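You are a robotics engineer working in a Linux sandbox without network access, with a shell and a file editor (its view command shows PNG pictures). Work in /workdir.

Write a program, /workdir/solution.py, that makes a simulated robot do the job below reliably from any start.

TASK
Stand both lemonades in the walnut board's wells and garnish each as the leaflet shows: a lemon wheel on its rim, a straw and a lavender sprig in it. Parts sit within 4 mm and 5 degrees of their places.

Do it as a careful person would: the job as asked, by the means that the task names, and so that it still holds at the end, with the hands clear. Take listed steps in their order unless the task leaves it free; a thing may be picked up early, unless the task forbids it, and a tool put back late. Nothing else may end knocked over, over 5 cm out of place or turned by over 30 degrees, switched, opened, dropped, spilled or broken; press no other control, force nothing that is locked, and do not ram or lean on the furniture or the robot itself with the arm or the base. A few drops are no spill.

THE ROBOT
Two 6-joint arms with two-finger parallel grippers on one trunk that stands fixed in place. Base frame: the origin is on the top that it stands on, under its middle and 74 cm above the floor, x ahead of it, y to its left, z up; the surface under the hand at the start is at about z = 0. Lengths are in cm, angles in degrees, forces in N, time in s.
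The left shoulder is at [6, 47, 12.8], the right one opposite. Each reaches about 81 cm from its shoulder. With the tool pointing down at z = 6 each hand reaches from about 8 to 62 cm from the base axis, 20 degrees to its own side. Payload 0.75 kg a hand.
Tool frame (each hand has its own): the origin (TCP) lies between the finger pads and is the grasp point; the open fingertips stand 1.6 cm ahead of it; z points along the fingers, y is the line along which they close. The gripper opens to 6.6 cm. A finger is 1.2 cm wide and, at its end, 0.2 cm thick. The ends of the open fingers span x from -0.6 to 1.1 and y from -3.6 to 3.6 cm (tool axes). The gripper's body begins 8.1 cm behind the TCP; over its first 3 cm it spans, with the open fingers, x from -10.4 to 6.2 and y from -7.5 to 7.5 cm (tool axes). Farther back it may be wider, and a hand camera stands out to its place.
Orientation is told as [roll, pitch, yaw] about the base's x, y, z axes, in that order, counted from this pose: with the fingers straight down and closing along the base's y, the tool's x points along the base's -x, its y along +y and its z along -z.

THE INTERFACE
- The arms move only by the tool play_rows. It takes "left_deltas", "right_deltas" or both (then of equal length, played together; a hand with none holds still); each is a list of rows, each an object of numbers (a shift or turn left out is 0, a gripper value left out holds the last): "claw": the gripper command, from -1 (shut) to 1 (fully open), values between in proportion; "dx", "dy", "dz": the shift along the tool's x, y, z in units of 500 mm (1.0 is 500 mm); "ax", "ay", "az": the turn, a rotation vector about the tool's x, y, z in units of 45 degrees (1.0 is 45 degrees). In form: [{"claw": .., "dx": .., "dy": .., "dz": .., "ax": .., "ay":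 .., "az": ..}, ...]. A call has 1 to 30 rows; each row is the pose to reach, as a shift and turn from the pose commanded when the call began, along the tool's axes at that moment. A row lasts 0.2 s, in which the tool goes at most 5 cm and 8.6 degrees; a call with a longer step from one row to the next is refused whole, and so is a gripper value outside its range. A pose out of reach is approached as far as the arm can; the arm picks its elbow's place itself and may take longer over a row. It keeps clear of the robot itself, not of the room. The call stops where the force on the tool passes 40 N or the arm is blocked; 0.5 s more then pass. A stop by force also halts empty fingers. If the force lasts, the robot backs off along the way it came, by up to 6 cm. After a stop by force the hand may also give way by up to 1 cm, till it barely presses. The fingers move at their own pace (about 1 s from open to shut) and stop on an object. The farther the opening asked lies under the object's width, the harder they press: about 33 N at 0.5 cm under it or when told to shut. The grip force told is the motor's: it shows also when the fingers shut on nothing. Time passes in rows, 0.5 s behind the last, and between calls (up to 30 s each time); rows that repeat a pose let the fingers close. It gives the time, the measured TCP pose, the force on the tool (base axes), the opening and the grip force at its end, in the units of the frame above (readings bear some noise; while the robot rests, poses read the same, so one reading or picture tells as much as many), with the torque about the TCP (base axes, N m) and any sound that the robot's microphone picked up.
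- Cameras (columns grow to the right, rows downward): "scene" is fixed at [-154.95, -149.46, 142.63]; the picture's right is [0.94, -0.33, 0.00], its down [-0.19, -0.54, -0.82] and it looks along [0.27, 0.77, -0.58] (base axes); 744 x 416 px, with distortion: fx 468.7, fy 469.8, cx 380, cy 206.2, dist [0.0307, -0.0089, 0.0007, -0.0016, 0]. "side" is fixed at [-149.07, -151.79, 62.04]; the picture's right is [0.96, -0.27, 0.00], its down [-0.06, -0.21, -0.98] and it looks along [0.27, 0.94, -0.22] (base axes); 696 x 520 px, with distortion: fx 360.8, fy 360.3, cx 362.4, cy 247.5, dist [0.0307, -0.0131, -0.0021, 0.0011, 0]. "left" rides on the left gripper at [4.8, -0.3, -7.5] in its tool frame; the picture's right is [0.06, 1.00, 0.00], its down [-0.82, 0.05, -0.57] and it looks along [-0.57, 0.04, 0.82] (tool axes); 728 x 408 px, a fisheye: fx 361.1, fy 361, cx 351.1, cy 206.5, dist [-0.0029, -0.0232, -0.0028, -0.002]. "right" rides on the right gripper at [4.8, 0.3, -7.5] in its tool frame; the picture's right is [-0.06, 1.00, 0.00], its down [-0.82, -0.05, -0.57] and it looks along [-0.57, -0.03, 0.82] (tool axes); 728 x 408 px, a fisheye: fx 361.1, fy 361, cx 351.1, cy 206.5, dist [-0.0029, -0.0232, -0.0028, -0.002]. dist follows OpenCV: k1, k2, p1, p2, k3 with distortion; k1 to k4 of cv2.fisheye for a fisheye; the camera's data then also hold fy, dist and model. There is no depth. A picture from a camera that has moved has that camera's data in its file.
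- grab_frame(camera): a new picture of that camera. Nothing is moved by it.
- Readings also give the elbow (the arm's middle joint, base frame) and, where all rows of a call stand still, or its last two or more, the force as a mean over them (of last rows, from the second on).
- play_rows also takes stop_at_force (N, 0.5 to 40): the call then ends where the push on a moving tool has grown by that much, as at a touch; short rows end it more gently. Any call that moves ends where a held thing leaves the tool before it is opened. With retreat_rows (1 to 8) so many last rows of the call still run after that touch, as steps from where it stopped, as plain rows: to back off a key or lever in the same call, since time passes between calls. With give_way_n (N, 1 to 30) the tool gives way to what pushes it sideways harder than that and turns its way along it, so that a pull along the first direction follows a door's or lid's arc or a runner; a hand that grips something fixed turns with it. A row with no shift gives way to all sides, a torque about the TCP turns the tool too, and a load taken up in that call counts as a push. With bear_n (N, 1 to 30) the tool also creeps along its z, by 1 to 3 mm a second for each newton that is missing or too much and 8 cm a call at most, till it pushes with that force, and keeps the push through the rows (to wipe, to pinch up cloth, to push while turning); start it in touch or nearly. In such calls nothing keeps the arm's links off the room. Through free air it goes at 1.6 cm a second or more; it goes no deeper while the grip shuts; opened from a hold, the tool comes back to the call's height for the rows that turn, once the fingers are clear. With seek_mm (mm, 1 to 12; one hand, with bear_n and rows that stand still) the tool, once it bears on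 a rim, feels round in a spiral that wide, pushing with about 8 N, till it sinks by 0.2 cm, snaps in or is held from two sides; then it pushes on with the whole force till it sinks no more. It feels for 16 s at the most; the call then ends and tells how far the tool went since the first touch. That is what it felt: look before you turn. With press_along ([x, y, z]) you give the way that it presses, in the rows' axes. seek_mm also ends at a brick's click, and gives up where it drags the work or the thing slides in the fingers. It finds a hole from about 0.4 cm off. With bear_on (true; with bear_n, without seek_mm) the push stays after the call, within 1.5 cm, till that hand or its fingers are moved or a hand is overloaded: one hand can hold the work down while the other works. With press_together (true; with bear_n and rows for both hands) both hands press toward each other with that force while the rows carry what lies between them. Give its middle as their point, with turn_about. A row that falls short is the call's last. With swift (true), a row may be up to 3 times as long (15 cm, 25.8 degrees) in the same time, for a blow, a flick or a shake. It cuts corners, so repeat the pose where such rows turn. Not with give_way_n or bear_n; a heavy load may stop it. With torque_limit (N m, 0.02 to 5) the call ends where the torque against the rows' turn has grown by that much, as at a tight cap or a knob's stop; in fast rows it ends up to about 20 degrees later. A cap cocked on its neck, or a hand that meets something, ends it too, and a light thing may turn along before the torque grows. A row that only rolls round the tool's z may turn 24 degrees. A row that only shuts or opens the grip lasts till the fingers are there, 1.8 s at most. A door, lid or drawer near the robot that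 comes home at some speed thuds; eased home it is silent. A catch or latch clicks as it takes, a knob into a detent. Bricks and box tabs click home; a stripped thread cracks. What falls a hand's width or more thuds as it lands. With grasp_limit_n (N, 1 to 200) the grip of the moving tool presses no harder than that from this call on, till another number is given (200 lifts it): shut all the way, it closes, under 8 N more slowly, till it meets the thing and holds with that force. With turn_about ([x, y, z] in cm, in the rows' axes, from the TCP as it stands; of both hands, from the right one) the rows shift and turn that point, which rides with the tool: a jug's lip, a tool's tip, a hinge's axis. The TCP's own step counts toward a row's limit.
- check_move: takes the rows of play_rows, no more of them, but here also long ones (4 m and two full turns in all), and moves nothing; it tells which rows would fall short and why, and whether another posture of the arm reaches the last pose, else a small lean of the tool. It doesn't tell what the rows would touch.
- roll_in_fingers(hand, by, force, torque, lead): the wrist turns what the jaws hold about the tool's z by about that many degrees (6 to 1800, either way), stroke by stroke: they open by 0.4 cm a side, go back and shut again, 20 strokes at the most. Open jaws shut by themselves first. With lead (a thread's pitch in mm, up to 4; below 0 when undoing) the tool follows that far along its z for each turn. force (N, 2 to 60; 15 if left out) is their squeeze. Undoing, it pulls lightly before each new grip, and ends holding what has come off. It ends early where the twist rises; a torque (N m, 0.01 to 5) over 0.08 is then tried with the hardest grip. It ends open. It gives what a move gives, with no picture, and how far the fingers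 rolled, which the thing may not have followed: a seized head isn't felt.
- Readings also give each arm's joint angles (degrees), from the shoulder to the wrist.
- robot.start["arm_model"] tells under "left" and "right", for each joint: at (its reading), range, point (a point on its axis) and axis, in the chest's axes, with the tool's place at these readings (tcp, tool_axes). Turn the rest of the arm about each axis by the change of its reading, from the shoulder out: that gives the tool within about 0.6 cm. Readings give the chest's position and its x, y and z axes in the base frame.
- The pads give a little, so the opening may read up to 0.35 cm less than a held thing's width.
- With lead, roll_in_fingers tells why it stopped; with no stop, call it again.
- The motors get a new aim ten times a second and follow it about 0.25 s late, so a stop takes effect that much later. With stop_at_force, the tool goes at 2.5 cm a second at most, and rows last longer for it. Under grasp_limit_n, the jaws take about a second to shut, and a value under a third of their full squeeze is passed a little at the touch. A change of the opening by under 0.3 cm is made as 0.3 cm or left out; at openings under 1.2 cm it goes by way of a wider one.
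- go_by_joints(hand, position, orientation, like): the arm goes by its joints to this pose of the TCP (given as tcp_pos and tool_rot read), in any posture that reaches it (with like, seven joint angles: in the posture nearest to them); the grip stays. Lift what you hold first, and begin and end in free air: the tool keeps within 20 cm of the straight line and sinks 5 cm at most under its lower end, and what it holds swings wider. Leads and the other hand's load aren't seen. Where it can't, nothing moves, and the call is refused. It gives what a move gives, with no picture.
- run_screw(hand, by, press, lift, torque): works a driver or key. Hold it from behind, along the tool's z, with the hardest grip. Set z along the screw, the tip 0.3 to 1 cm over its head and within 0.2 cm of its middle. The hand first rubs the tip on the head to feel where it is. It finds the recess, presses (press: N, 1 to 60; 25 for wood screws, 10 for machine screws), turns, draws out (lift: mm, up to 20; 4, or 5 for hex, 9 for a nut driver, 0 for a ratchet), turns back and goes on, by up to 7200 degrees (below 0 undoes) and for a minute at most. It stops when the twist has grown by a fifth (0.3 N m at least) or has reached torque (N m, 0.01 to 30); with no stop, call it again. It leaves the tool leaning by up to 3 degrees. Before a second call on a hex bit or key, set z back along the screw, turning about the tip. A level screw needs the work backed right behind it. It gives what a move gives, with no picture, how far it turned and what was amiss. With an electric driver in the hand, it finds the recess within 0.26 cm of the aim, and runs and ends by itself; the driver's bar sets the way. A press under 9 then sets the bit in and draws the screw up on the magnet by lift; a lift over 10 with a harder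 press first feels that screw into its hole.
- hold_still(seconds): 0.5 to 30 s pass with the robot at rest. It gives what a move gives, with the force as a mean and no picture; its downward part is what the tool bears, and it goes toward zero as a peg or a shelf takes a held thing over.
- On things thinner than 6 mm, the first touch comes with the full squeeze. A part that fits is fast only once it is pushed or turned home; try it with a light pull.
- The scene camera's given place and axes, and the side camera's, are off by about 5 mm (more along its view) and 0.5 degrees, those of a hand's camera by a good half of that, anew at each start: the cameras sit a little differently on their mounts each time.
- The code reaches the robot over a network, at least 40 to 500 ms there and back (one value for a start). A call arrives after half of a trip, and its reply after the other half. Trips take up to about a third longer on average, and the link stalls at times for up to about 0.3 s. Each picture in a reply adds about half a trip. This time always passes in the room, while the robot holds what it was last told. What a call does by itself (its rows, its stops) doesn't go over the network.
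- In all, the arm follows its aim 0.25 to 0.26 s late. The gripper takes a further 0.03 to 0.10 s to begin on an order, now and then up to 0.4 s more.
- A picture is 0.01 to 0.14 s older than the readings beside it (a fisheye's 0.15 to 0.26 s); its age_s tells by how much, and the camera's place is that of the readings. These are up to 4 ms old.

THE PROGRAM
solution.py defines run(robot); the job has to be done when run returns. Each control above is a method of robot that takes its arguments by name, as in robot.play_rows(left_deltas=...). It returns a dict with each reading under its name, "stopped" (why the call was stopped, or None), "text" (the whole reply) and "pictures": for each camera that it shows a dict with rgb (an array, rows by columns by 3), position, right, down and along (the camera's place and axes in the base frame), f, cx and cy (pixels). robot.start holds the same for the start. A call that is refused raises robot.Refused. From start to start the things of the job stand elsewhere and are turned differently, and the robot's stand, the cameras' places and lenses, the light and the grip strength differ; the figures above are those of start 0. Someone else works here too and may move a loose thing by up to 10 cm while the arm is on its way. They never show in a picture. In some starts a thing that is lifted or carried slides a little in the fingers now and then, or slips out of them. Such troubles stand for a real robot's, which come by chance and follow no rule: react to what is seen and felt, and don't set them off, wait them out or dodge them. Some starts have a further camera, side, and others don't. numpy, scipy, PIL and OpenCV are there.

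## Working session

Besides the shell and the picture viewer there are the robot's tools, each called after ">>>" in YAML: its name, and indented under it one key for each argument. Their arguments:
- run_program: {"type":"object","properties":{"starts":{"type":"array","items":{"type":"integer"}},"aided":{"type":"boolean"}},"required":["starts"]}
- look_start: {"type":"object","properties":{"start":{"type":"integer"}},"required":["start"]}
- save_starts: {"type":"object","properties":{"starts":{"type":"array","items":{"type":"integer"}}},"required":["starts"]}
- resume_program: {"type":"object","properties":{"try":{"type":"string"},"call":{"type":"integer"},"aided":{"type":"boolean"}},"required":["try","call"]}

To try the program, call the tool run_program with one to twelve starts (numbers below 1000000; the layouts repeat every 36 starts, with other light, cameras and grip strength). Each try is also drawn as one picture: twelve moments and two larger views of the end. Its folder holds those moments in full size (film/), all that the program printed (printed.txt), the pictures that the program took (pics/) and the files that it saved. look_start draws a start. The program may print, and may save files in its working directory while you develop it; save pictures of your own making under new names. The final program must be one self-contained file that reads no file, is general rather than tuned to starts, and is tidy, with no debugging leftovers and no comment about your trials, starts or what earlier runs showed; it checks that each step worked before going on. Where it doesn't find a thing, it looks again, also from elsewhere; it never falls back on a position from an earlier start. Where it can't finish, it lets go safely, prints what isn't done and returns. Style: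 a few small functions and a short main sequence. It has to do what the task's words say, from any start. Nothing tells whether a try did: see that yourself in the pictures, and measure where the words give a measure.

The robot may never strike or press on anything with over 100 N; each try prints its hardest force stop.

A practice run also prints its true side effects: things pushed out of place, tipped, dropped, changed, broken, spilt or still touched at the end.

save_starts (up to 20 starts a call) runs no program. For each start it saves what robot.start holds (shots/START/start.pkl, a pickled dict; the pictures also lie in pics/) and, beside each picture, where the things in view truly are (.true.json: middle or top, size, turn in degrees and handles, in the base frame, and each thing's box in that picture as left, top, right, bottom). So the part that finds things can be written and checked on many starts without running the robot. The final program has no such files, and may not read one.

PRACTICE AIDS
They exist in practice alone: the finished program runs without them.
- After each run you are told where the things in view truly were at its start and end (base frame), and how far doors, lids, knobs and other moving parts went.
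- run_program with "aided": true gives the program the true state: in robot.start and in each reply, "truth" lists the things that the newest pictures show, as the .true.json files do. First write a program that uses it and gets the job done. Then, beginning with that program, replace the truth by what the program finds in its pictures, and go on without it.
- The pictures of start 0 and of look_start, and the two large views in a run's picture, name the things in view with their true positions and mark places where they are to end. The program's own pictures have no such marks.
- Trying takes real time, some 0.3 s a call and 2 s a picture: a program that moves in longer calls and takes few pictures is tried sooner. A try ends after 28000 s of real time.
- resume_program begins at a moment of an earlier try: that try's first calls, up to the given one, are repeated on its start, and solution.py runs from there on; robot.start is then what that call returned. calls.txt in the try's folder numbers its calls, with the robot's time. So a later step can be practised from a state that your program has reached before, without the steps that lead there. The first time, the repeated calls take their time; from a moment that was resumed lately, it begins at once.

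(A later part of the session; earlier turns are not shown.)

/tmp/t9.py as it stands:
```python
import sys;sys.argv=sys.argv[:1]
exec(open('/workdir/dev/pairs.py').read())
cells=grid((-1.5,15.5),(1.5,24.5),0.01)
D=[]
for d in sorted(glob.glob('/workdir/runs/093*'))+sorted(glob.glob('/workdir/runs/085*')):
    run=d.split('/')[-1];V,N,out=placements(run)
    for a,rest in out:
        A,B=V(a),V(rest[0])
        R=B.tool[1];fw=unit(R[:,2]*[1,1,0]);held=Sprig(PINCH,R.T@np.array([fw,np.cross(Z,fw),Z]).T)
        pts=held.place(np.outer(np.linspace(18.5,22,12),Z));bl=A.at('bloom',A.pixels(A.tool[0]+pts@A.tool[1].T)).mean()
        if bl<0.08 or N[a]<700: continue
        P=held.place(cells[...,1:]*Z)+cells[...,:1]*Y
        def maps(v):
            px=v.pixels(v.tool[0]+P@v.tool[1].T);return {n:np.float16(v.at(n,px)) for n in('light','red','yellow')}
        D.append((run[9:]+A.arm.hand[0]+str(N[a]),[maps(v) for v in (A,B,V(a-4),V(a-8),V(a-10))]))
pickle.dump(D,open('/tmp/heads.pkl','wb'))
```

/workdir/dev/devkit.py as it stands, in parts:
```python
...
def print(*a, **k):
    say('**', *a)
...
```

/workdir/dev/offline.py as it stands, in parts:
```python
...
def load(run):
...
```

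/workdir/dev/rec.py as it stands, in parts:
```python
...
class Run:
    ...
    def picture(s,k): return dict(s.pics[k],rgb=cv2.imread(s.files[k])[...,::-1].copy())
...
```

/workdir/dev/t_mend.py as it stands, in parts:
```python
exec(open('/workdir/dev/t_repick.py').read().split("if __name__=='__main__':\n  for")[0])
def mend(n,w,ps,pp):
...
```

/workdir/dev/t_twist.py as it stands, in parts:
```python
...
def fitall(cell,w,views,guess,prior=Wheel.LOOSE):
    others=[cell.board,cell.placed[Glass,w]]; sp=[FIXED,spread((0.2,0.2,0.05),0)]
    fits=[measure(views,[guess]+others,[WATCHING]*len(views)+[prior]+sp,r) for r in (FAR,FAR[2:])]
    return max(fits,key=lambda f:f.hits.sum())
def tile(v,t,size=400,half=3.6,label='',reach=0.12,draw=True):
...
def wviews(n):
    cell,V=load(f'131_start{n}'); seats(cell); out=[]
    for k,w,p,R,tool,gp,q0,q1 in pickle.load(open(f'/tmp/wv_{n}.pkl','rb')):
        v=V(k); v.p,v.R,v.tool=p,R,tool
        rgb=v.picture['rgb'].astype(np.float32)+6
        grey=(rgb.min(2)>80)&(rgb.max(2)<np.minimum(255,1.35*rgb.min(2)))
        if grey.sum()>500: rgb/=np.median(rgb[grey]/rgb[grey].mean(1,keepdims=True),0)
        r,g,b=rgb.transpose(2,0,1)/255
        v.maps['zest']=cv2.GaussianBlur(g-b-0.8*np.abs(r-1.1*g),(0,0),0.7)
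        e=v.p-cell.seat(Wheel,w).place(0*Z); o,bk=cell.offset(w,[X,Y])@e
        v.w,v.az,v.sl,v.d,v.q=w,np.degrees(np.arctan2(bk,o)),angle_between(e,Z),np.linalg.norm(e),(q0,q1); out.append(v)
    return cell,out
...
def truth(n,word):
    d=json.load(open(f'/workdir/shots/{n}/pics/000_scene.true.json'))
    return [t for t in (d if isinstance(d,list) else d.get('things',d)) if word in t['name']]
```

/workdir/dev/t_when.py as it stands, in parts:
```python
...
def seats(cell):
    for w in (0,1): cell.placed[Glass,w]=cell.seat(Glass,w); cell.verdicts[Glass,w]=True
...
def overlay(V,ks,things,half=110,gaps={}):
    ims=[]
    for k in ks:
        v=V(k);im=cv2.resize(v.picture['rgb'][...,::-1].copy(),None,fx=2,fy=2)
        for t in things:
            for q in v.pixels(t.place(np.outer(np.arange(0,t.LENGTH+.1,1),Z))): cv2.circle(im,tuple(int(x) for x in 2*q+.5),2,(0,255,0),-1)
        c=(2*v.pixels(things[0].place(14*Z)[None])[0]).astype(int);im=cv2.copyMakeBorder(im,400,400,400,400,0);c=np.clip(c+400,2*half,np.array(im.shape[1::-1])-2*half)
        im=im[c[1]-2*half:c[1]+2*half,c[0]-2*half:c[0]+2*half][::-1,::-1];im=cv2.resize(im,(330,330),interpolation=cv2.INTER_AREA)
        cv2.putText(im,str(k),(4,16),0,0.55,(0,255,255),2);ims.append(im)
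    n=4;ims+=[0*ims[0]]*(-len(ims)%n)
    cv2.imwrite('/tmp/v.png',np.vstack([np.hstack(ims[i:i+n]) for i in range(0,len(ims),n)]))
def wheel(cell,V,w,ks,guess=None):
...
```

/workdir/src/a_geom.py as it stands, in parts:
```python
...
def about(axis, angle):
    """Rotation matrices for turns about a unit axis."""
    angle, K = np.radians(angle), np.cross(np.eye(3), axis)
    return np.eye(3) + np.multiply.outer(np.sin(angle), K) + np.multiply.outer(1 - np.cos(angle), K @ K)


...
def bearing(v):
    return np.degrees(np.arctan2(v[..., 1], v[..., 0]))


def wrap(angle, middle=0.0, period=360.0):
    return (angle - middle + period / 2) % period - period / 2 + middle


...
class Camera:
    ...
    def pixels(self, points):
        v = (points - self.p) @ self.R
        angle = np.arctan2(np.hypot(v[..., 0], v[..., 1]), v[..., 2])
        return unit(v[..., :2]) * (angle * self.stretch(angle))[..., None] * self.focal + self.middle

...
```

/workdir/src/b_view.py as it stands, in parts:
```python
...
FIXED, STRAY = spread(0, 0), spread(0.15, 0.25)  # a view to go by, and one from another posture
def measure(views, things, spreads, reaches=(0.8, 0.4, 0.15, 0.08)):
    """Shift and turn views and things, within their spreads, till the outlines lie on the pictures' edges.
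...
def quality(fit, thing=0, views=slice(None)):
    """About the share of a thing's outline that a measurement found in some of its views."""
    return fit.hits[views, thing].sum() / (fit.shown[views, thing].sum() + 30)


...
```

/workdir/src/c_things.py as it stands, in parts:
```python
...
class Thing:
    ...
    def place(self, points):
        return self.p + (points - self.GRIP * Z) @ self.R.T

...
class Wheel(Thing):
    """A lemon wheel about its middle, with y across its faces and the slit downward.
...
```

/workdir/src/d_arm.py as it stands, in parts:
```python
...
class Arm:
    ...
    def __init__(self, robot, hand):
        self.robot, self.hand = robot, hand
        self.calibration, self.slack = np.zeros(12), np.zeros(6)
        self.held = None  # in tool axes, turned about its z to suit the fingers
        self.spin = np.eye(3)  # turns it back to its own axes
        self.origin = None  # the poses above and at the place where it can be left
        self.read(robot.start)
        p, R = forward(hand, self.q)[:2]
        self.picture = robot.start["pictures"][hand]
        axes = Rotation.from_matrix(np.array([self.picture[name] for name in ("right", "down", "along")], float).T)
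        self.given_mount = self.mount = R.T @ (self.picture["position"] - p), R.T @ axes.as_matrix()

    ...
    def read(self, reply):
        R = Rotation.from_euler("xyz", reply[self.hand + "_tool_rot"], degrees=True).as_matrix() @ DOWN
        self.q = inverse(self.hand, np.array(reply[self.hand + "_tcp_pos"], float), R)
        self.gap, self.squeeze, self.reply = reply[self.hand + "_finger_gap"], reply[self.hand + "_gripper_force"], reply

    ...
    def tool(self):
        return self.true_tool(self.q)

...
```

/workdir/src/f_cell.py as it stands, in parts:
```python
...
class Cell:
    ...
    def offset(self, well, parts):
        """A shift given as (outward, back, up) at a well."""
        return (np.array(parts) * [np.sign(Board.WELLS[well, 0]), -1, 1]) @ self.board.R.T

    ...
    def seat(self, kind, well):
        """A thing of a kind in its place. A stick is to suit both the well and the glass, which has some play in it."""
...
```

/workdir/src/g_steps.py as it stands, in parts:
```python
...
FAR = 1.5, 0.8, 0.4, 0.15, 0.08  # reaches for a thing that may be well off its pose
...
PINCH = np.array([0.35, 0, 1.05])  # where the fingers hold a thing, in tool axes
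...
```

```bash
cd /workdir; cat > /tmp/t8.py <<'E'
exec(open('/workdir/dev/t_twist.py').read())
POS={}
for l in open('/workdir/dev/r131.txt'):
    n,rest=l.split(':'); b,*ws=[np.array(p.replace(',',' ').split(),float) for p in rest.split('|')]
    POS[int(n)]=[np.r_[w[2:4]-w[:2],0] for w in sorted(ws,key=lambda w:-w[1])]
for run in sys.argv[1:]:
    n=int(run.split('start')[1]); cell,V=load(run); seats(cell); T=truth(n,'wheel'); ks=V.keys
    tools={}
    for k in ks[20:130]:
        f=glob.glob(f'/workdir/runs/{run}/pics/{k:03d}_*.json')[0]
        if 'right' in f:
            d=json.load(open(f)); arm=cell.arms['right']; A=Rotation.from_matrix(np.array([d['right'],d['down'],d['along']]).T).as_matrix(); R=A@arm.given_mount[1].T
            tools[k]=np.array(d['position'])-R@arm.given_mount[0]
    near=[k for k,p in tools.items() if p[2]<11 and p[1]<-12]
    for k in near:
        i=ks.index(k)
        if ks[i+1] in near or ks[i-2] not in near: continue
        views=[V(j,3.0) for j in ks[i:i-3:-1]]+[V(j) for j in ks[i-3:i-5:-1]]; v=views[0]
        x=min(T,key=lambda x:np.linalg.norm(v.tool[0][:2]-x['centre'][:2])); p=v.tool[0]+v.tool[1]@PINCH; o=[]
        for K in (Old,Wheel):
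            f=measure(views,[K(p,about(Z,x['yaw']))],[FIXED]+[STRAY]*4+[K.SPREAD],FAR); t=f.things[0]
            o.append('%s q%.2f q0 %.2f %s yaw %+.1f'%(K.__name__[:3],quality(f),quality(f,views=0),(t.p-p)@t.R,wrap(bearing(t.R[:,0])-x['yaw'],0,180)))
        print(n,'grip',k,' | '.join(o),flush=True)
    for w in (0,1):
        s=cell.seat(Wheel,w); at=[k for k,p in tools.items() if np.linalg.norm((p-s.p)[:2])<2.5 and 15<p[2]<24.5]
        at=[k for k in at if ks[ks.index(k)-1] not in tools][:6]
        for a,b in zip(at[::2],at[1::2]):
            comp=V(b,0.65); views=[V(ks[ks.index(b)-1]),V(ks[ks.index(a)-1]),comp]; p=comp.tool[0]+comp.tool[1]@PINCH; o=[]
            for K in (Old,Wheel):
                seats(cell); f=fitall(cell,w,views,K(p,s.R),K.HELD); t=f.things[0]; M=np.array([cell.offset(w,X),cell.offset(w,Y),Z])
                off=M@(t.place(0*Z)-f.things[2].place(0*Z))-[2.8,0,14.6]
                o.append('%s q%.2f %s %s'%(K.__name__[:3],quality(f),off,f.hits[:,0]))
            print(n,'watch',w,b,' | '.join(o),'true',(M@POS[n][w])[:2]-[2.8,0],flush=True)
E
export OMP_NUM_THREADS=1 OPENBLAS_NUM_THREADS=1
time (python3 /tmp/t8.py 131_start{73,77,79,80,87,91} > /tmp/a.txt & python3 /tmp/t8.py 131_start{92,97,98,124,125,129} > /tmp/b.txt; wait); cat /tmp/a.txt /tmp/b.txt | sort -s -k2,2
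```

```text
87 grip 238 Old q0.12 q0 0.00 [ 1.37  0.16 -0.55] yaw +17.1 | Whe q0.14 q0 0.00 [ 1.42  0.22 -0.49] yaw +13.1
73 watch 0 454 Old q0.56 [-0.11  0.03  3.93] [55 42 19] | Whe q0.72 [-0.1  -0.01  3.88] [62 58 32] true [-0.2  -0.18]
73 watch 0 477 Old q0.47 [ 0.03 -0.09  3.11] [37 44 13] | Whe q0.75 [ 0.07 -0.08  3.11] [70 60 34] true [-0.2  -0.18]
73 watch 0 494 Old q0.51 [-0.15 -0.15  0.04] [45 41 19] | Whe q0.67 [-0.02 -0.07  0.02] [63 48 31] true [-0.2  -0.18]
73 watch 1 571 Old q0.64 [ 0.01 -0.16  4.88] [66 46 26] | Whe q0.71 [-0.04 -0.08  4.93] [67 53 35] true [-0.   -0.02]
73 watch 1 591 Old q0.51 [-0.11 -0.03  3.48] [32 52 26] | Whe q0.70 [-0.09  0.07  3.47] [53 66 33] true [-0.   -0.02]
73 watch 1 610 Old q0.45 [-0.04  0.02  0.01] [36 35 24] | Whe q0.62 [-0.07 -0.03 -0.  ] [50 45 41] true [-0.   -0.02]
77 watch 0 427 Old q0.41 [0.21 0.2  5.12] [27 42 24] | Whe q0.66 [0.18 0.12 5.13] [59 51 43] true [-0.15 -0.19]
77 watch 0 445 Old q0.44 [ 0.   -0.2   3.55] [43 27 23] | Whe q0.69 [ 0.1  -0.09  3.58] [62 45 41] true [-0.15 -0.19]
77 watch 0 464 Old q0.45 [-0.01 -0.26 -0.03] [28 46 23] | Whe q0.59 [ 0.05 -0.18  0.05] [41 48 42] true [-0.15 -0.19]
77 watch 1 526 Old q0.44 [-0.02 -0.01  5.23] [28 43 24] | Whe q0.48 [0.1  0.01 5.34] [42 49 21] true [-0.08  0.07]
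77 watch 1 540 Old q0.33 [ 0.02 -0.05  3.56] [21 25 18] | Whe q0.55 [ 0.1  -0.05  3.54] [38 48 27] true [-0.08  0.07]
77 watch 1 556 Old q0.34 [-0.06 -0.05 -0.01] [37 15 18] | Whe q0.45 [-0.11  0.03 -0.02] [41 30 23] true [-0.08  0.07]
79 watch 0 397 Old q0.59 [ 0.34 -0.03  4.86] [64 19 28] | Whe q0.75 [ 0.32 -0.04  4.82] [64 34 45] true [-0.13 -0.01]
79 watch 0 423 Old q0.55 [-0.04  0.03  3.5 ] [27 65 27] | Whe q0.76 [-0.07  0.14  3.53] [52 70 44] true [-0.13 -0.01]
79 watch 0 445 Old q0.57 [-0.06 -0.02 -0.05] [68 28 28] | Whe q0.72 [-0.07  0.07 -0.02] [68 46 43] true [-0.13 -0.01]
79 watch 1 510 Old q0.51 [-0.13 -0.02  5.02] [40 51 26] | Whe q0.73 [-0.24  0.    5.02] [61 61 48] true [-0.11  0.11]
79 watch 1 531 Old q0.44 [ 0.08 -0.06  3.2 ] [19 50 26] | Whe q0.74 [-0.05  0.    3.27] [52 64 47] true [-0.11  0.11]
79 watch 1 548 Old q0.46 [-0.12  0.05 -0.05] [40 33 27] | Whe q0.66 [-0.21  0.13 -0.  ] [48 50 48] true [-0.11  0.11]
80 watch 0 398 Old q0.52 [-0.01 -0.02  4.87] [45 39 25] | Whe q0.70 [ 0.03 -0.06  4.83] [59 52 41] true [-0.15  0.13]
80 watch 0 420 Old q0.36 [ 0.08 -0.16  3.43] [19 27 24] | Whe q0.69 [ 0.15 -0.07  3.3 ] [39 57 46] true [-0.15  0.13]
80 watch 0 440 Old q0.47 [-0.07  0.14 -0.  ] [45 31 24] | Whe q0.63 [-0.11  0.17 -0.03] [57 52 27] true [-0.15  0.13]
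80 watch 1 503 Old q0.38 [ 0.06 -0.06  5.02] [31 40 15] | Whe q0.65 [-0.03 -0.01  4.97] [48 61 37] true [-0.02 -0.08]
80 watch 1 519 Old q0.44 [-0.1   0.03  3.31] [47 35 19] | Whe q0.67 [-0.2   0.08  3.25] [57 59 38] true [-0.02 -0.08]
80 watch 1 534 Old q0.37 [-0.14 -0.03 -0.04] [35 31 18] | Whe q0.56 [-0.12 -0.02 -0.  ] [45 44 40] true [-0.02 -0.08]
87 watch 0 409 Old q0.52 [0.11 0.02 5.29] [64 25 24] | Whe q0.73 [ 0.15 -0.03  5.26] [57 52 41] true [-0.06  0.07]
87 watch 0 429 Old q0.54 [ 0.03 -0.11  3.22] [29 62 25] | Whe q0.73 [ 0.   -0.05  3.22] [53 64 42] true [-0.06  0.07]
87 watch 0 446 Old q0.44 [-0.01  0.01  0.01] [43 26 25] | Whe q0.64 [-0.12  0.11  0.01] [53 49 35] true [-0.06  0.07]
87 watch 1 513 Old q0.55 [-0.06 -0.05  4.73] [48 26 34] | Whe q0.61 [-0.11 -0.    4.68] [53 32 40] true [-0.13  0.04]
87 watch 1 528 Old q0.59 [0.06 0.11 3.28] [38 50 38] | Whe q0.60 [-0.    0.14  3.29] [47 48 36] true [-0.13  0.04]
87 watch 1 545 Old q0.39 [-0.05 -0.04 -0.02] [42 20 23] | Whe q0.55 [-0.07  0.01 -0.  ] [43 38 38] true [-0.13  0.04]
91 watch 0 421 Old q0.35 [-0.01  0.06  5.09] [10 32 24] | Whe q0.68 [-0.06 -0.05  5.06] [41 47 40] true [-0.06  0.08]
91 watch 0 441 Old q0.43 [ 0.12 -0.05  3.24] [32 35 24] | Whe q0.69 [ 0.13 -0.1   3.17] [53 57 39] true [-0.06  0.08]
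91 watch 0 464 Old q0.43 [-0.02  0.18 -0.04] [33 32 28] | Whe q0.59 [-0.03  0.04 -0.06] [53 34 37] true [-0.06  0.08]
91 watch 1 526 Old q0.46 [0.21 0.01 4.88] [33 44 24] | Whe q0.66 [0.02 0.02 4.9 ] [64 50 33] true [-0.13  0.04]
91 watch 1 541 Old q0.41 [ 0.06 -0.13  3.39] [41 31 24] | Whe q0.61 [-0.14 -0.08  3.35] [55 52 35] true [-0.13  0.04]
91 watch 1 557 Old q0.33 [ 0.   -0.03  0.1 ] [34 12 25] | Whe q0.53 [-0.13  0.09  0.06] [43 37 35] true [-0.13  0.04]
92 watch 0 392 Old q0.46 [ 0.17 -0.2   5.21] [44 36 27] | Whe q0.62 [ 0.29 -0.07  5.25] [64 58 25] true [-0.21  0.25]
92 watch 0 414 Old q0.46 [ 0.01 -0.11  3.43] [27 52 27] | Whe q0.54 [0.01 0.07 3.45] [38 59 26] true [-0.21  0.25]
92 watch 0 437 Old q0.49 [-0.08  0.17 -0.02] [53 34 26] | Whe q0.47 [0.01 0.23 0.03] [46 35 29] true [-0.21  0.25]
92 watch 1 500 Old q0.56 [-0.08 -0.27  5.26] [56 41 24] | Whe q0.73 [-0.15 -0.19  5.2 ] [63 53 43] true [-0.09  0.14]
92 watch 1 516 Old q0.53 [-0.02 -0.08  3.19] [42 49 24] | Whe q0.67 [-0.08  0.03  3.2 ] [47 61 36] true [-0.09  0.14]
92 watch 1 531 Old q0.47 [-0.04  0.04  0.01] [48 29 25] | Whe q0.68 [-0.05  0.12  0.  ] [59 47 42] true [-0.09  0.14]
97 watch 0 397 Old q0.44 [-0.13  0.29  4.81] [43 36 21] | Whe q0.66 [-0.12  0.19  4.81] [58 62 32] true [-0.1  -0.04]
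97 watch 0 419 Old q0.50 [ 0.11 -0.09  3.54] [38 51 24] | Whe q0.67 [ 0.05 -0.1   3.51] [65 56 34] true [-0.1  -0.04]
97 watch 0 439 Old q0.46 [-0.02 -0.08  0.34] [51 39 15] | Whe q0.59 [-0.04 -0.04  0.4 ] [42 64 32] true [-0.1  -0.04]
97 watch 1 503 Old q0.50 [0.07 0.17 4.99] [47 42 25] | Whe q0.69 [-0.04  0.21  4.99] [62 59 37] true [-0.2   0.04]
97 watch 1 518 Old q0.51 [-0.08  0.06  3.3 ] [48 47 21] | Whe q0.72 [-0.17  0.07  3.28] [62 66 37] true [-0.2   0.04]
97 watch 1 535 Old q0.50 [-0.07  0.01  0.06] [34 41 32] | Whe q0.63 [-0.14  0.01  0.02] [41 52 46] true [-0.2   0.04]
98 watch 0 397 Old q0.46 [0.2  0.27 4.96] [36 46 24] | Whe q0.70 [0.27 0.18 4.93] [62 58 42] true [-0.12  0.18]
98 watch 0 417 Old q0.35 [ 0.26 -0.3   3.6 ] [16 34 25] | Whe q0.60 [ 0.15 -0.26  3.57] [43 46 42] true [-0.12  0.18]
98 watch 0 437 Old q0.47 [-0.14  0.27 -0.05] [45 31 27] | Whe q0.67 [-0.19  0.16 -0.02] [59 48 38] true [-0.12  0.18]
98 watch 1 506 Old q0.48 [ 0.07 -0.03  5.22] [30 51 27] | Whe q0.68 [-0.08  0.01  5.2 ] [56 67 33] true [-0.02 -0.  ]
98 watch 1 523 Old q0.38 [-0.11 -0.03  3.25] [18 26 26] | Whe q0.60 [-0.09  0.04  3.18] [40 43 31] true [-0.02 -0.  ]
98 watch 1 545 Old q0.40 [0.   0.1  0.04] [36 25 25] | Whe q0.53 [ 0.    0.01 -0.01] [50 34 33] true [-0.02 -0.  ]
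124 watch 0 458 Old q0.51 [ 0.07 -0.08  4.94] [50 21 27] | Whe q0.71 [ 0.02 -0.1   4.9 ] [66 30 40] true [-0.11 -0.24]
124 watch 0 477 Old q0.47 [-0.03  0.07  3.45] [40 36 26] | Whe q0.59 [-0.07  0.07  3.38] [46 48 37] true [-0.11 -0.24]
124 watch 0 500 Old q0.50 [-0.06 -0.05  0.1 ] [47 43 26] | Whe q0.56 [ 0.01 -0.1   0.13] [50 46 32] true [-0.11 -0.24]
124 watch 1 560 Old q0.46 [-0.03 -0.2   5.22] [38 37 26] | Whe q0.62 [-0.13 -0.19  5.16] [55 52 28] true [-0.07 -0.06]
124 watch 1 580 Old q0.39 [-0.17 -0.14  3.2 ] [39 30 20] | Whe q0.52 [-0.17 -0.07  3.19] [47 53 22] true [-0.07 -0.06]
124 watch 1 603 Old q0.47 [-0.04 -0.1  -0.09] [47 30 25] | Whe q0.45 [-0.1  -0.01 -0.04] [41 34 24] true [-0.07 -0.06]
125 watch 0 396 Old q0.48 [0.22 0.04 4.29] [49 30 26] | Whe q0.73 [0.18 0.02 4.23] [62 54 41] true [-0.11  0.2 ]
125 watch 0 417 Old q0.44 [ 0.07 -0.16  3.39] [28 45 24] | Whe q0.63 [ 0.02 -0.11  3.4 ] [53 45 40] true [-0.11  0.2 ]
125 watch 0 441 Old q0.49 [-0.05  0.21 -0.01] [44 42 27] | Whe q0.61 [0.11 0.14 0.02] [41 64 35] true [-0.11  0.2 ]
125 watch 1 506 Old q0.57 [-0.17  0.04  5.14] [50 31 30] | Whe q0.73 [-0.21  0.04  5.11] [66 37 46] true [-0.06  0.19]
125 watch 1 529 Old q0.54 [-0.08 -0.27  3.22] [39 51 26] | Whe q0.72 [-0.05 -0.12  3.18] [53 60 44] true [-0.06  0.19]
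125 watch 1 550 Old q0.50 [-0.01  0.02 -0.01] [51 36 21] | Whe q0.66 [-0.14  0.08  0.03] [61 41 42] true [-0.06  0.19]
129 watch 0 407 Old q0.52 [ 0.1  -0.26  5.08] [62 34 15] | Whe q0.70 [ 0.08 -0.16  5.03] [61 53 37] true [-0.09  0.21]
129 watch 0 425 Old q0.49 [-0.04  0.08  3.35] [35 55 15] | Whe q0.69 [-0.05  0.07  3.32] [51 62 37] true [-0.09  0.21]
129 watch 0 443 Old q0.54 [0.03 0.01 0.03] [55 30 26] | Whe q0.71 [-0.05  0.16  0.01] [61 48 35] true [-0.09  0.21]
129 watch 1 511 Old q0.49 [ 0.19 -0.12  4.97] [51 25 22] | Whe q0.68 [ 0.07 -0.06  4.94] [62 36 40] true [-0.09 -0.11]
129 watch 1 529 Old q0.60 [-0.08  0.19  3.34] [39 39 31] | Whe q0.77 [-0.18  0.2   3.35] [51 52 39] true [-0.09 -0.11]
129 watch 1 547 Old q0.41 [-0.07 -0.12  0.04] [43 26 24] | Whe q0.54 [-0.13 -0.06  0.08] [43 39 40] true [-0.09 -0.11]
real	0m26.544s
user	0m48.012s
sys	0m0.686s
```

```bash
cd /workdir; python3 - <<'E'
s=open('/tmp/t8.py').read()
s=s[:s.index('    for w in (0,1):\n        s=cell.seat')]
s=s.replace('''        i=ks.index(k)
        if ks[i+1] in near or ks[i-2] not in near: continue
''','''        i=ks.index(k)
        if ks[i+1] in near or ks[i-1] not in near: continue
        print([(j,tools[j].round(1).tolist()) for j in ks[i-3:i+1] if j in tools]) if n==73 else 0
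''').replace("if p[2]<11 and p[1]<-12]","if p[2]<14 and p[1]<-12]").replace("p=v.tool[0]+v.tool[1]@PINCH; o=[]","p=v.tool[0]+v.tool[1]@PINCH+2*v.tool[1][:,2]; o=[]")
open('/tmp/t9.py','w').write(s)
E
export OMP_NUM_THREADS=1 OPENBLAS_NUM_THREADS=1
time (python3 /tmp/t9.py 131_start{73,77,79,80,87,91} > /tmp/a.txt & python3 /tmp/t9.py 131_start{92,97,98,124,125,129} > /tmp/b.txt; wait); cat /tmp/a.txt /tmp/b.txt
```

```text
[(242, [22.5, -14.5, 13.1]), (248, [7.7, -21.7, 13.5]), (252, [5.0, -17.4, 12.4])]
73 grip 252 Old q0.00 q0 0.00 [0. 0. 0.] yaw +0.0 | Whe q0.01 q0 0.00 [ 1.13 -0.82  0.12] yaw -18.1
[(422, [1.5, -22.2, 6.6]), (427, [1.6, -26.2, 13.0]), (430, [4.3, -26.4, 9.4]), (433, [5.7, -26.7, 7.4])]
73 grip 433 Old q0.49 q0 0.38 [-0.08  0.07 -0.05] yaw -1.6 | Whe q0.62 q0 0.44 [-0.23  0.04  0.02] yaw -0.2
[(525, [-1.3, -30.8, 8.9]), (542, [1.1, -30.6, 13.3]), (546, [3.6, -31.5, 9.5]), (550, [5.2, -31.9, 7.4])]
73 grip 550 Old q0.43 q0 0.33 [-0.07 -0.09  0.04] yaw -3.0 | Whe q0.65 q0 0.45 [-0.2   0.01  0.09] yaw +1.6
77 grip 391 Old q0.03 q0 0.02 [0.29 0.04 0.12] yaw +15.3 | Whe q0.03 q0 0.01 [ 0.45  0.06 -0.04] yaw +12.3
77 grip 402 Old q0.53 q0 0.38 [ 0.06  0.19 -0.07] yaw -1.3 | Whe q0.58 q0 0.46 [0.21 0.23 0.08] yaw -0.0
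77 grip 495 Old q0.01 q0 0.00 [-0.02 -0.02  0.  ] yaw -0.3 | Whe q0.07 q0 0.00 [0.77 1.84 0.  ] yaw -35.2
77 grip 506 Old q0.70 q0 0.62 [ 0.02  0.11 -0.13] yaw -0.6 | Whe q0.76 q0 0.61 [-0.19  0.09  0.13] yaw +0.5
79 grip 375 Old q0.66 q0 0.58 [0.02 0.21 0.02] yaw -1.0 | Whe q0.72 q0 0.60 [-0.08  0.22  0.01] yaw +0.5
79 grip 477 Old q0.14 q0 0.13 [ 2.11  2.2  -1.23] yaw +39.7 | Whe q0.55 q0 0.41 [ 0.88  5.16 -1.4 ] yaw -0.1
79 grip 488 Old q0.69 q0 0.65 [-0.08  0.16  0.04] yaw -0.9 | Whe q0.64 q0 0.36 [-0.19  0.18  0.24] yaw +0.5
80 grip 377 Old q0.61 q0 0.38 [-0.04 -0.03  0.03] yaw -0.8 | Whe q0.66 q0 0.61 [-0.17 -0.05  0.07] yaw +1.4
80 grip 482 Old q0.66 q0 0.59 [-0.06  0.07 -0.  ] yaw -0.5 | Whe q0.65 q0 0.47 [-0.07  0.09  0.06] yaw +0.9
87 grip 384 Old q0.54 q0 0.55 [ 0.19 -0.04 -0.03] yaw -2.7 | Whe q0.50 q0 0.37 [ 0.01 -0.03  0.17] yaw -0.5
87 grip 476 Old q0.05 q0 0.14 [ 1.4  -1.16 -0.21] yaw -20.4 | Whe q0.01 q0 0.04 [ 0.43 -0.83  0.07] yaw -20.1
87 grip 489 Old q0.63 q0 0.57 [-0.03  0.06 -0.06] yaw +0.1 | Whe q0.63 q0 0.49 [0.04 0.08 0.04] yaw +1.8
91 grip 358 Old q0.00 q0 0.00 [0. 0. 0.] yaw +0.0 | Whe q0.00 q0 0.00 [0. 0. 0.] yaw +0.0
91 grip 399 Old q0.51 q0 0.43 [ 0.    0.11 -0.02] yaw -1.7 | Whe q0.55 q0 0.44 [0.14 0.15 0.11] yaw -0.2
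91 grip 505 Old q0.51 q0 0.43 [0.12 0.06 0.05] yaw -1.5 | Whe q0.57 q0 0.47 [0.06 0.07 0.07] yaw +0.3
92 grip 359 Old q0.06 q0 0.00 [ 1.92 -0.5  -0.26] yaw +9.5 | Whe q0.07 q0 0.00 [ 1.88 -0.52 -0.25] yaw +5.3
92 grip 372 Old q0.61 q0 0.60 [-0.07 -0.11 -0.06] yaw -0.6 | Whe q0.49 q0 0.24 [ 0.   -0.07  0.11] yaw +0.6
92 grip 468 Old q0.00 q0 0.00 [0. 0. 0.] yaw +0.0 | Whe q0.00 q0 0.00 [0. 0. 0.] yaw +0.0
92 grip 480 Old q0.67 q0 0.59 [-0.11  0.02 -0.05] yaw -0.9 | Whe q0.56 q0 0.38 [-0.02  0.01  0.07] yaw +1.0
97 grip 374 Old q0.57 q0 0.52 [-0.1   0.19 -0.19] yaw -0.4 | Whe q0.50 q0 0.24 [ 0.01  0.2  -0.05] yaw +1.3
97 grip 482 Old q0.62 q0 0.48 [ 0.06  0.02 -0.2 ] yaw -0.1 | Whe q0.65 q0 0.49 [ 0.03 -0.02 -0.15] yaw -1.7
98 grip 376 Old q0.52 q0 0.45 [ 0.05  0.12 -0.09] yaw -1.8 | Whe q0.68 q0 0.51 [-0.04  0.13 -0.11] yaw +0.6
98 grip 470 Old q0.12 q0 0.20 [-0.14 -1.2  -0.66] yaw -18.9 | Whe q0.19 q0 0.32 [-0.67 -1.36 -0.64] yaw -3.7
98 grip 481 Old q0.76 q0 0.67 [ 0.03 -0.   -0.13] yaw +0.4 | Whe q0.79 q0 0.52 [-0.07  0.    0.03] yaw +1.4
124 grip 425 Old q0.05 q0 0.06 [1.57 1.03 0.1 ] yaw -7.0 | Whe q0.05 q0 0.06 [ 2.89 -0.99 -0.01] yaw -16.4
124 grip 436 Old q0.63 q0 0.52 [-0.02  0.1   0.04] yaw +0.1 | Whe q0.42 q0 0.08 [0.05 0.15 0.12] yaw +0.3
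124 grip 529 Old q0.14 q0 0.25 [1.1  1.49 0.42] yaw +25.0 | Whe q0.08 q0 0.20 [-0.41  1.32  0.83] yaw -43.0
124 grip 541 Old q0.57 q0 0.49 [-0.03 -0.02 -0.1 ] yaw -0.0 | Whe q0.42 q0 0.07 [-0.07 -0.02 -0.04] yaw +0.7
125 grip 374 Old q0.63 q0 0.61 [0.   0.03 0.01] yaw +1.5 | Whe q0.59 q0 0.56 [-0.03  0.02 -0.02] yaw +3.5
125 grip 470 Old q0.07 q0 0.02 [-0.53 -2.07  0.4 ] yaw +17.5 | Whe q0.27 q0 0.02 [-2.23 -3.87  0.08] yaw +36.8
125 grip 482 Old q0.65 q0 0.53 [-0.04  0.12  0.01] yaw +0.4 | Whe q0.41 q0 0.11 [-0.03  0.06  0.07] yaw +0.2
129 grip 384 Old q0.64 q0 0.57 [-0.07  0.18 -0.1 ] yaw +1.2 | Whe q0.68 q0 0.58 [-0.26  0.14 -0.03] yaw -1.3
129 grip 485 Old q0.67 q0 0.54 [ 0.11  0.03 -0.09] yaw +1.2 | Whe q0.59 q0 0.38 [-0.06 -0.05 -0.01] yaw +1.2
real	0m8.563s
user	0m15.868s
sys	0m0.293s
```

```bash
cd /workdir; cat > /tmp/t10.py <<'E'
exec(open('/workdir/dev/t_twist.py').read())
G={73:(433,550),77:(402,506),79:(375,488),80:(377,482),87:(384,489),91:(399,505),92:(372,480),97:(374,482),98:(376,481),124:(436,541),125:(374,482),129:(384,485)}
def gripfit(n,k,K):
    cell,V=load(f'131_start{n}'); ks=V.keys; i=ks.index(k); T=truth(n,'wheel')
    views=[V(j,3.0) for j in ks[i:i-3:-1]]+[V(j) for j in ks[i-3:i-5:-1]]; v=views[0]
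    x=min(T,key=lambda x:np.linalg.norm(v.tool[0][:2]-x['centre'][:2])); p=v.tool[0]+v.tool[1]@PINCH+2*v.tool[1][:,2]
    return measure(views,[K(p,about(Z,x['yaw']))],[FIXED]+[STRAY]*4+[K.SPREAD],FAR),p,x
if __name__=='__main__' and sys.argv[1:]==['show']:
    top,low=[],[]
    for n,k in ((124,436),(125,482),(92,372),(98,481)):
        f,p,x=gripfit(n,k,Old); v=f.views[0]; t=Wheel(f.things[0].p,f.things[0].R)
        top.append(tile(v,t,label=f'{n} {k}',reach=0.15))
        u=copy(v); u.picture=dict(rgb=np.dstack([np.clip(v.maps['zest']*400+60,0,255).astype(np.uint8)]*3)); low.append(tile(u,t,draw=False))
        px=v.pixels(t.place(np.array([[0,0,2.3]]))); print(n,v.at('zest',px),v.picture['rgb'][int(px[0,1]),int(px[0,0])])
    cv2.imwrite('/tmp/v.png',np.vstack([np.hstack(top),np.hstack(low)]))
E
python3 /tmp/t10.py show
```

```text
Traceback (most recent call last):
  File "/tmp/t10.py", line 13, in <module>
    u=copy(v); u.picture=dict(rgb=np.dstack([np.clip(v.maps['zest']*400+60,0,255).astype(np.uint8)]*3)); low.append(tile(u,t,draw=False))
                                                                                                                    ~~~~^^^^^^^^^^^^^^^^
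  File "<string>", line 23, in tile
  File "/workdir/src/a_geom.py", line 162, in pixels
    return unit(v[..., :2]) * (angle * self.stretch(angle))[..., None] * self.focal + self.middle
                                       ~~~~~~~~~~~~^^^^^^^
  File "/workdir/src/a_geom.py", line 157, in stretch
    return np.polyval(np.r_[self.picture["dist"][::-1], 1], np.minimum(angle, 1.25) ** 2)
                            ~~~~~~~~~~~~^^^^^^^^
KeyError: 'dist'
```

View /tmp/v.png

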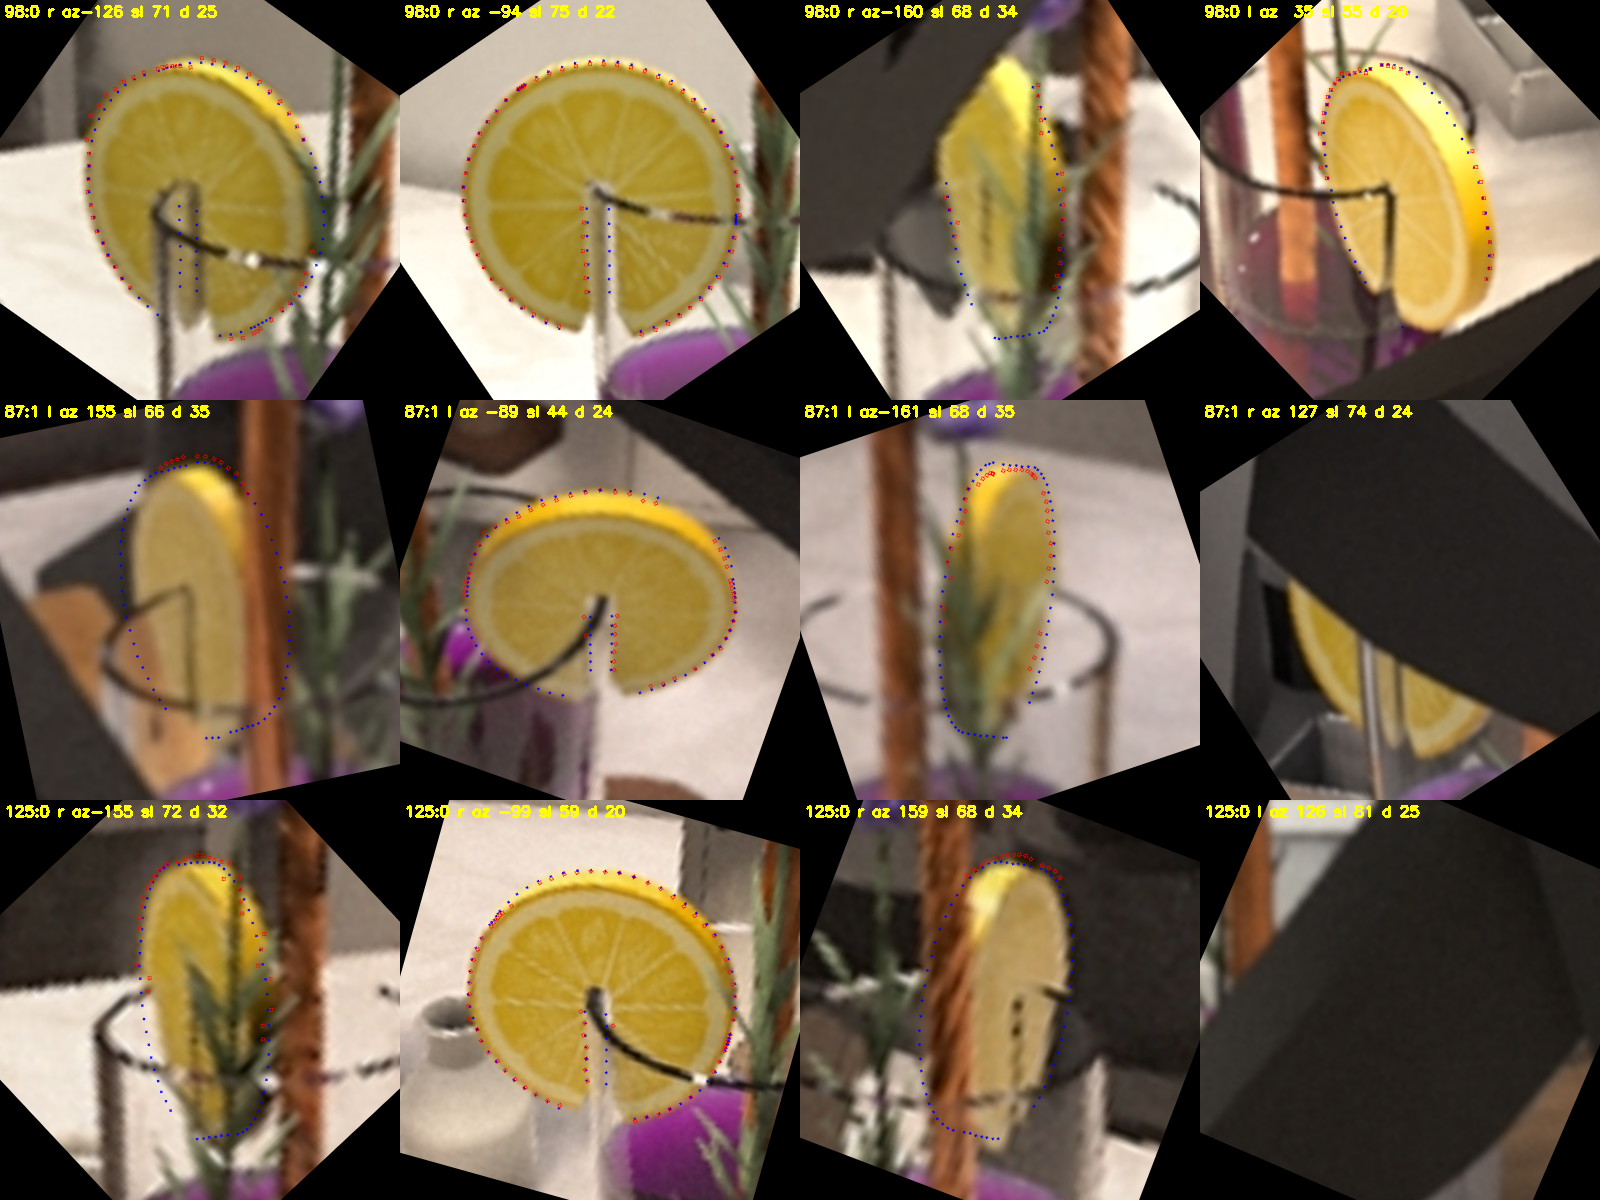

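```bash
cd /workdir; sed -i 's/u.picture=dict(rgb=/u.picture=dict(v.picture,rgb=/' /tmp/t10.py; python3 /tmp/t10.py show
```

```text
124 [0.59] [255 214  58]
125 [0.47] [229 173  36]
92 [0.18] [99 71 12]
98 [0.21] [110  81  15]
```

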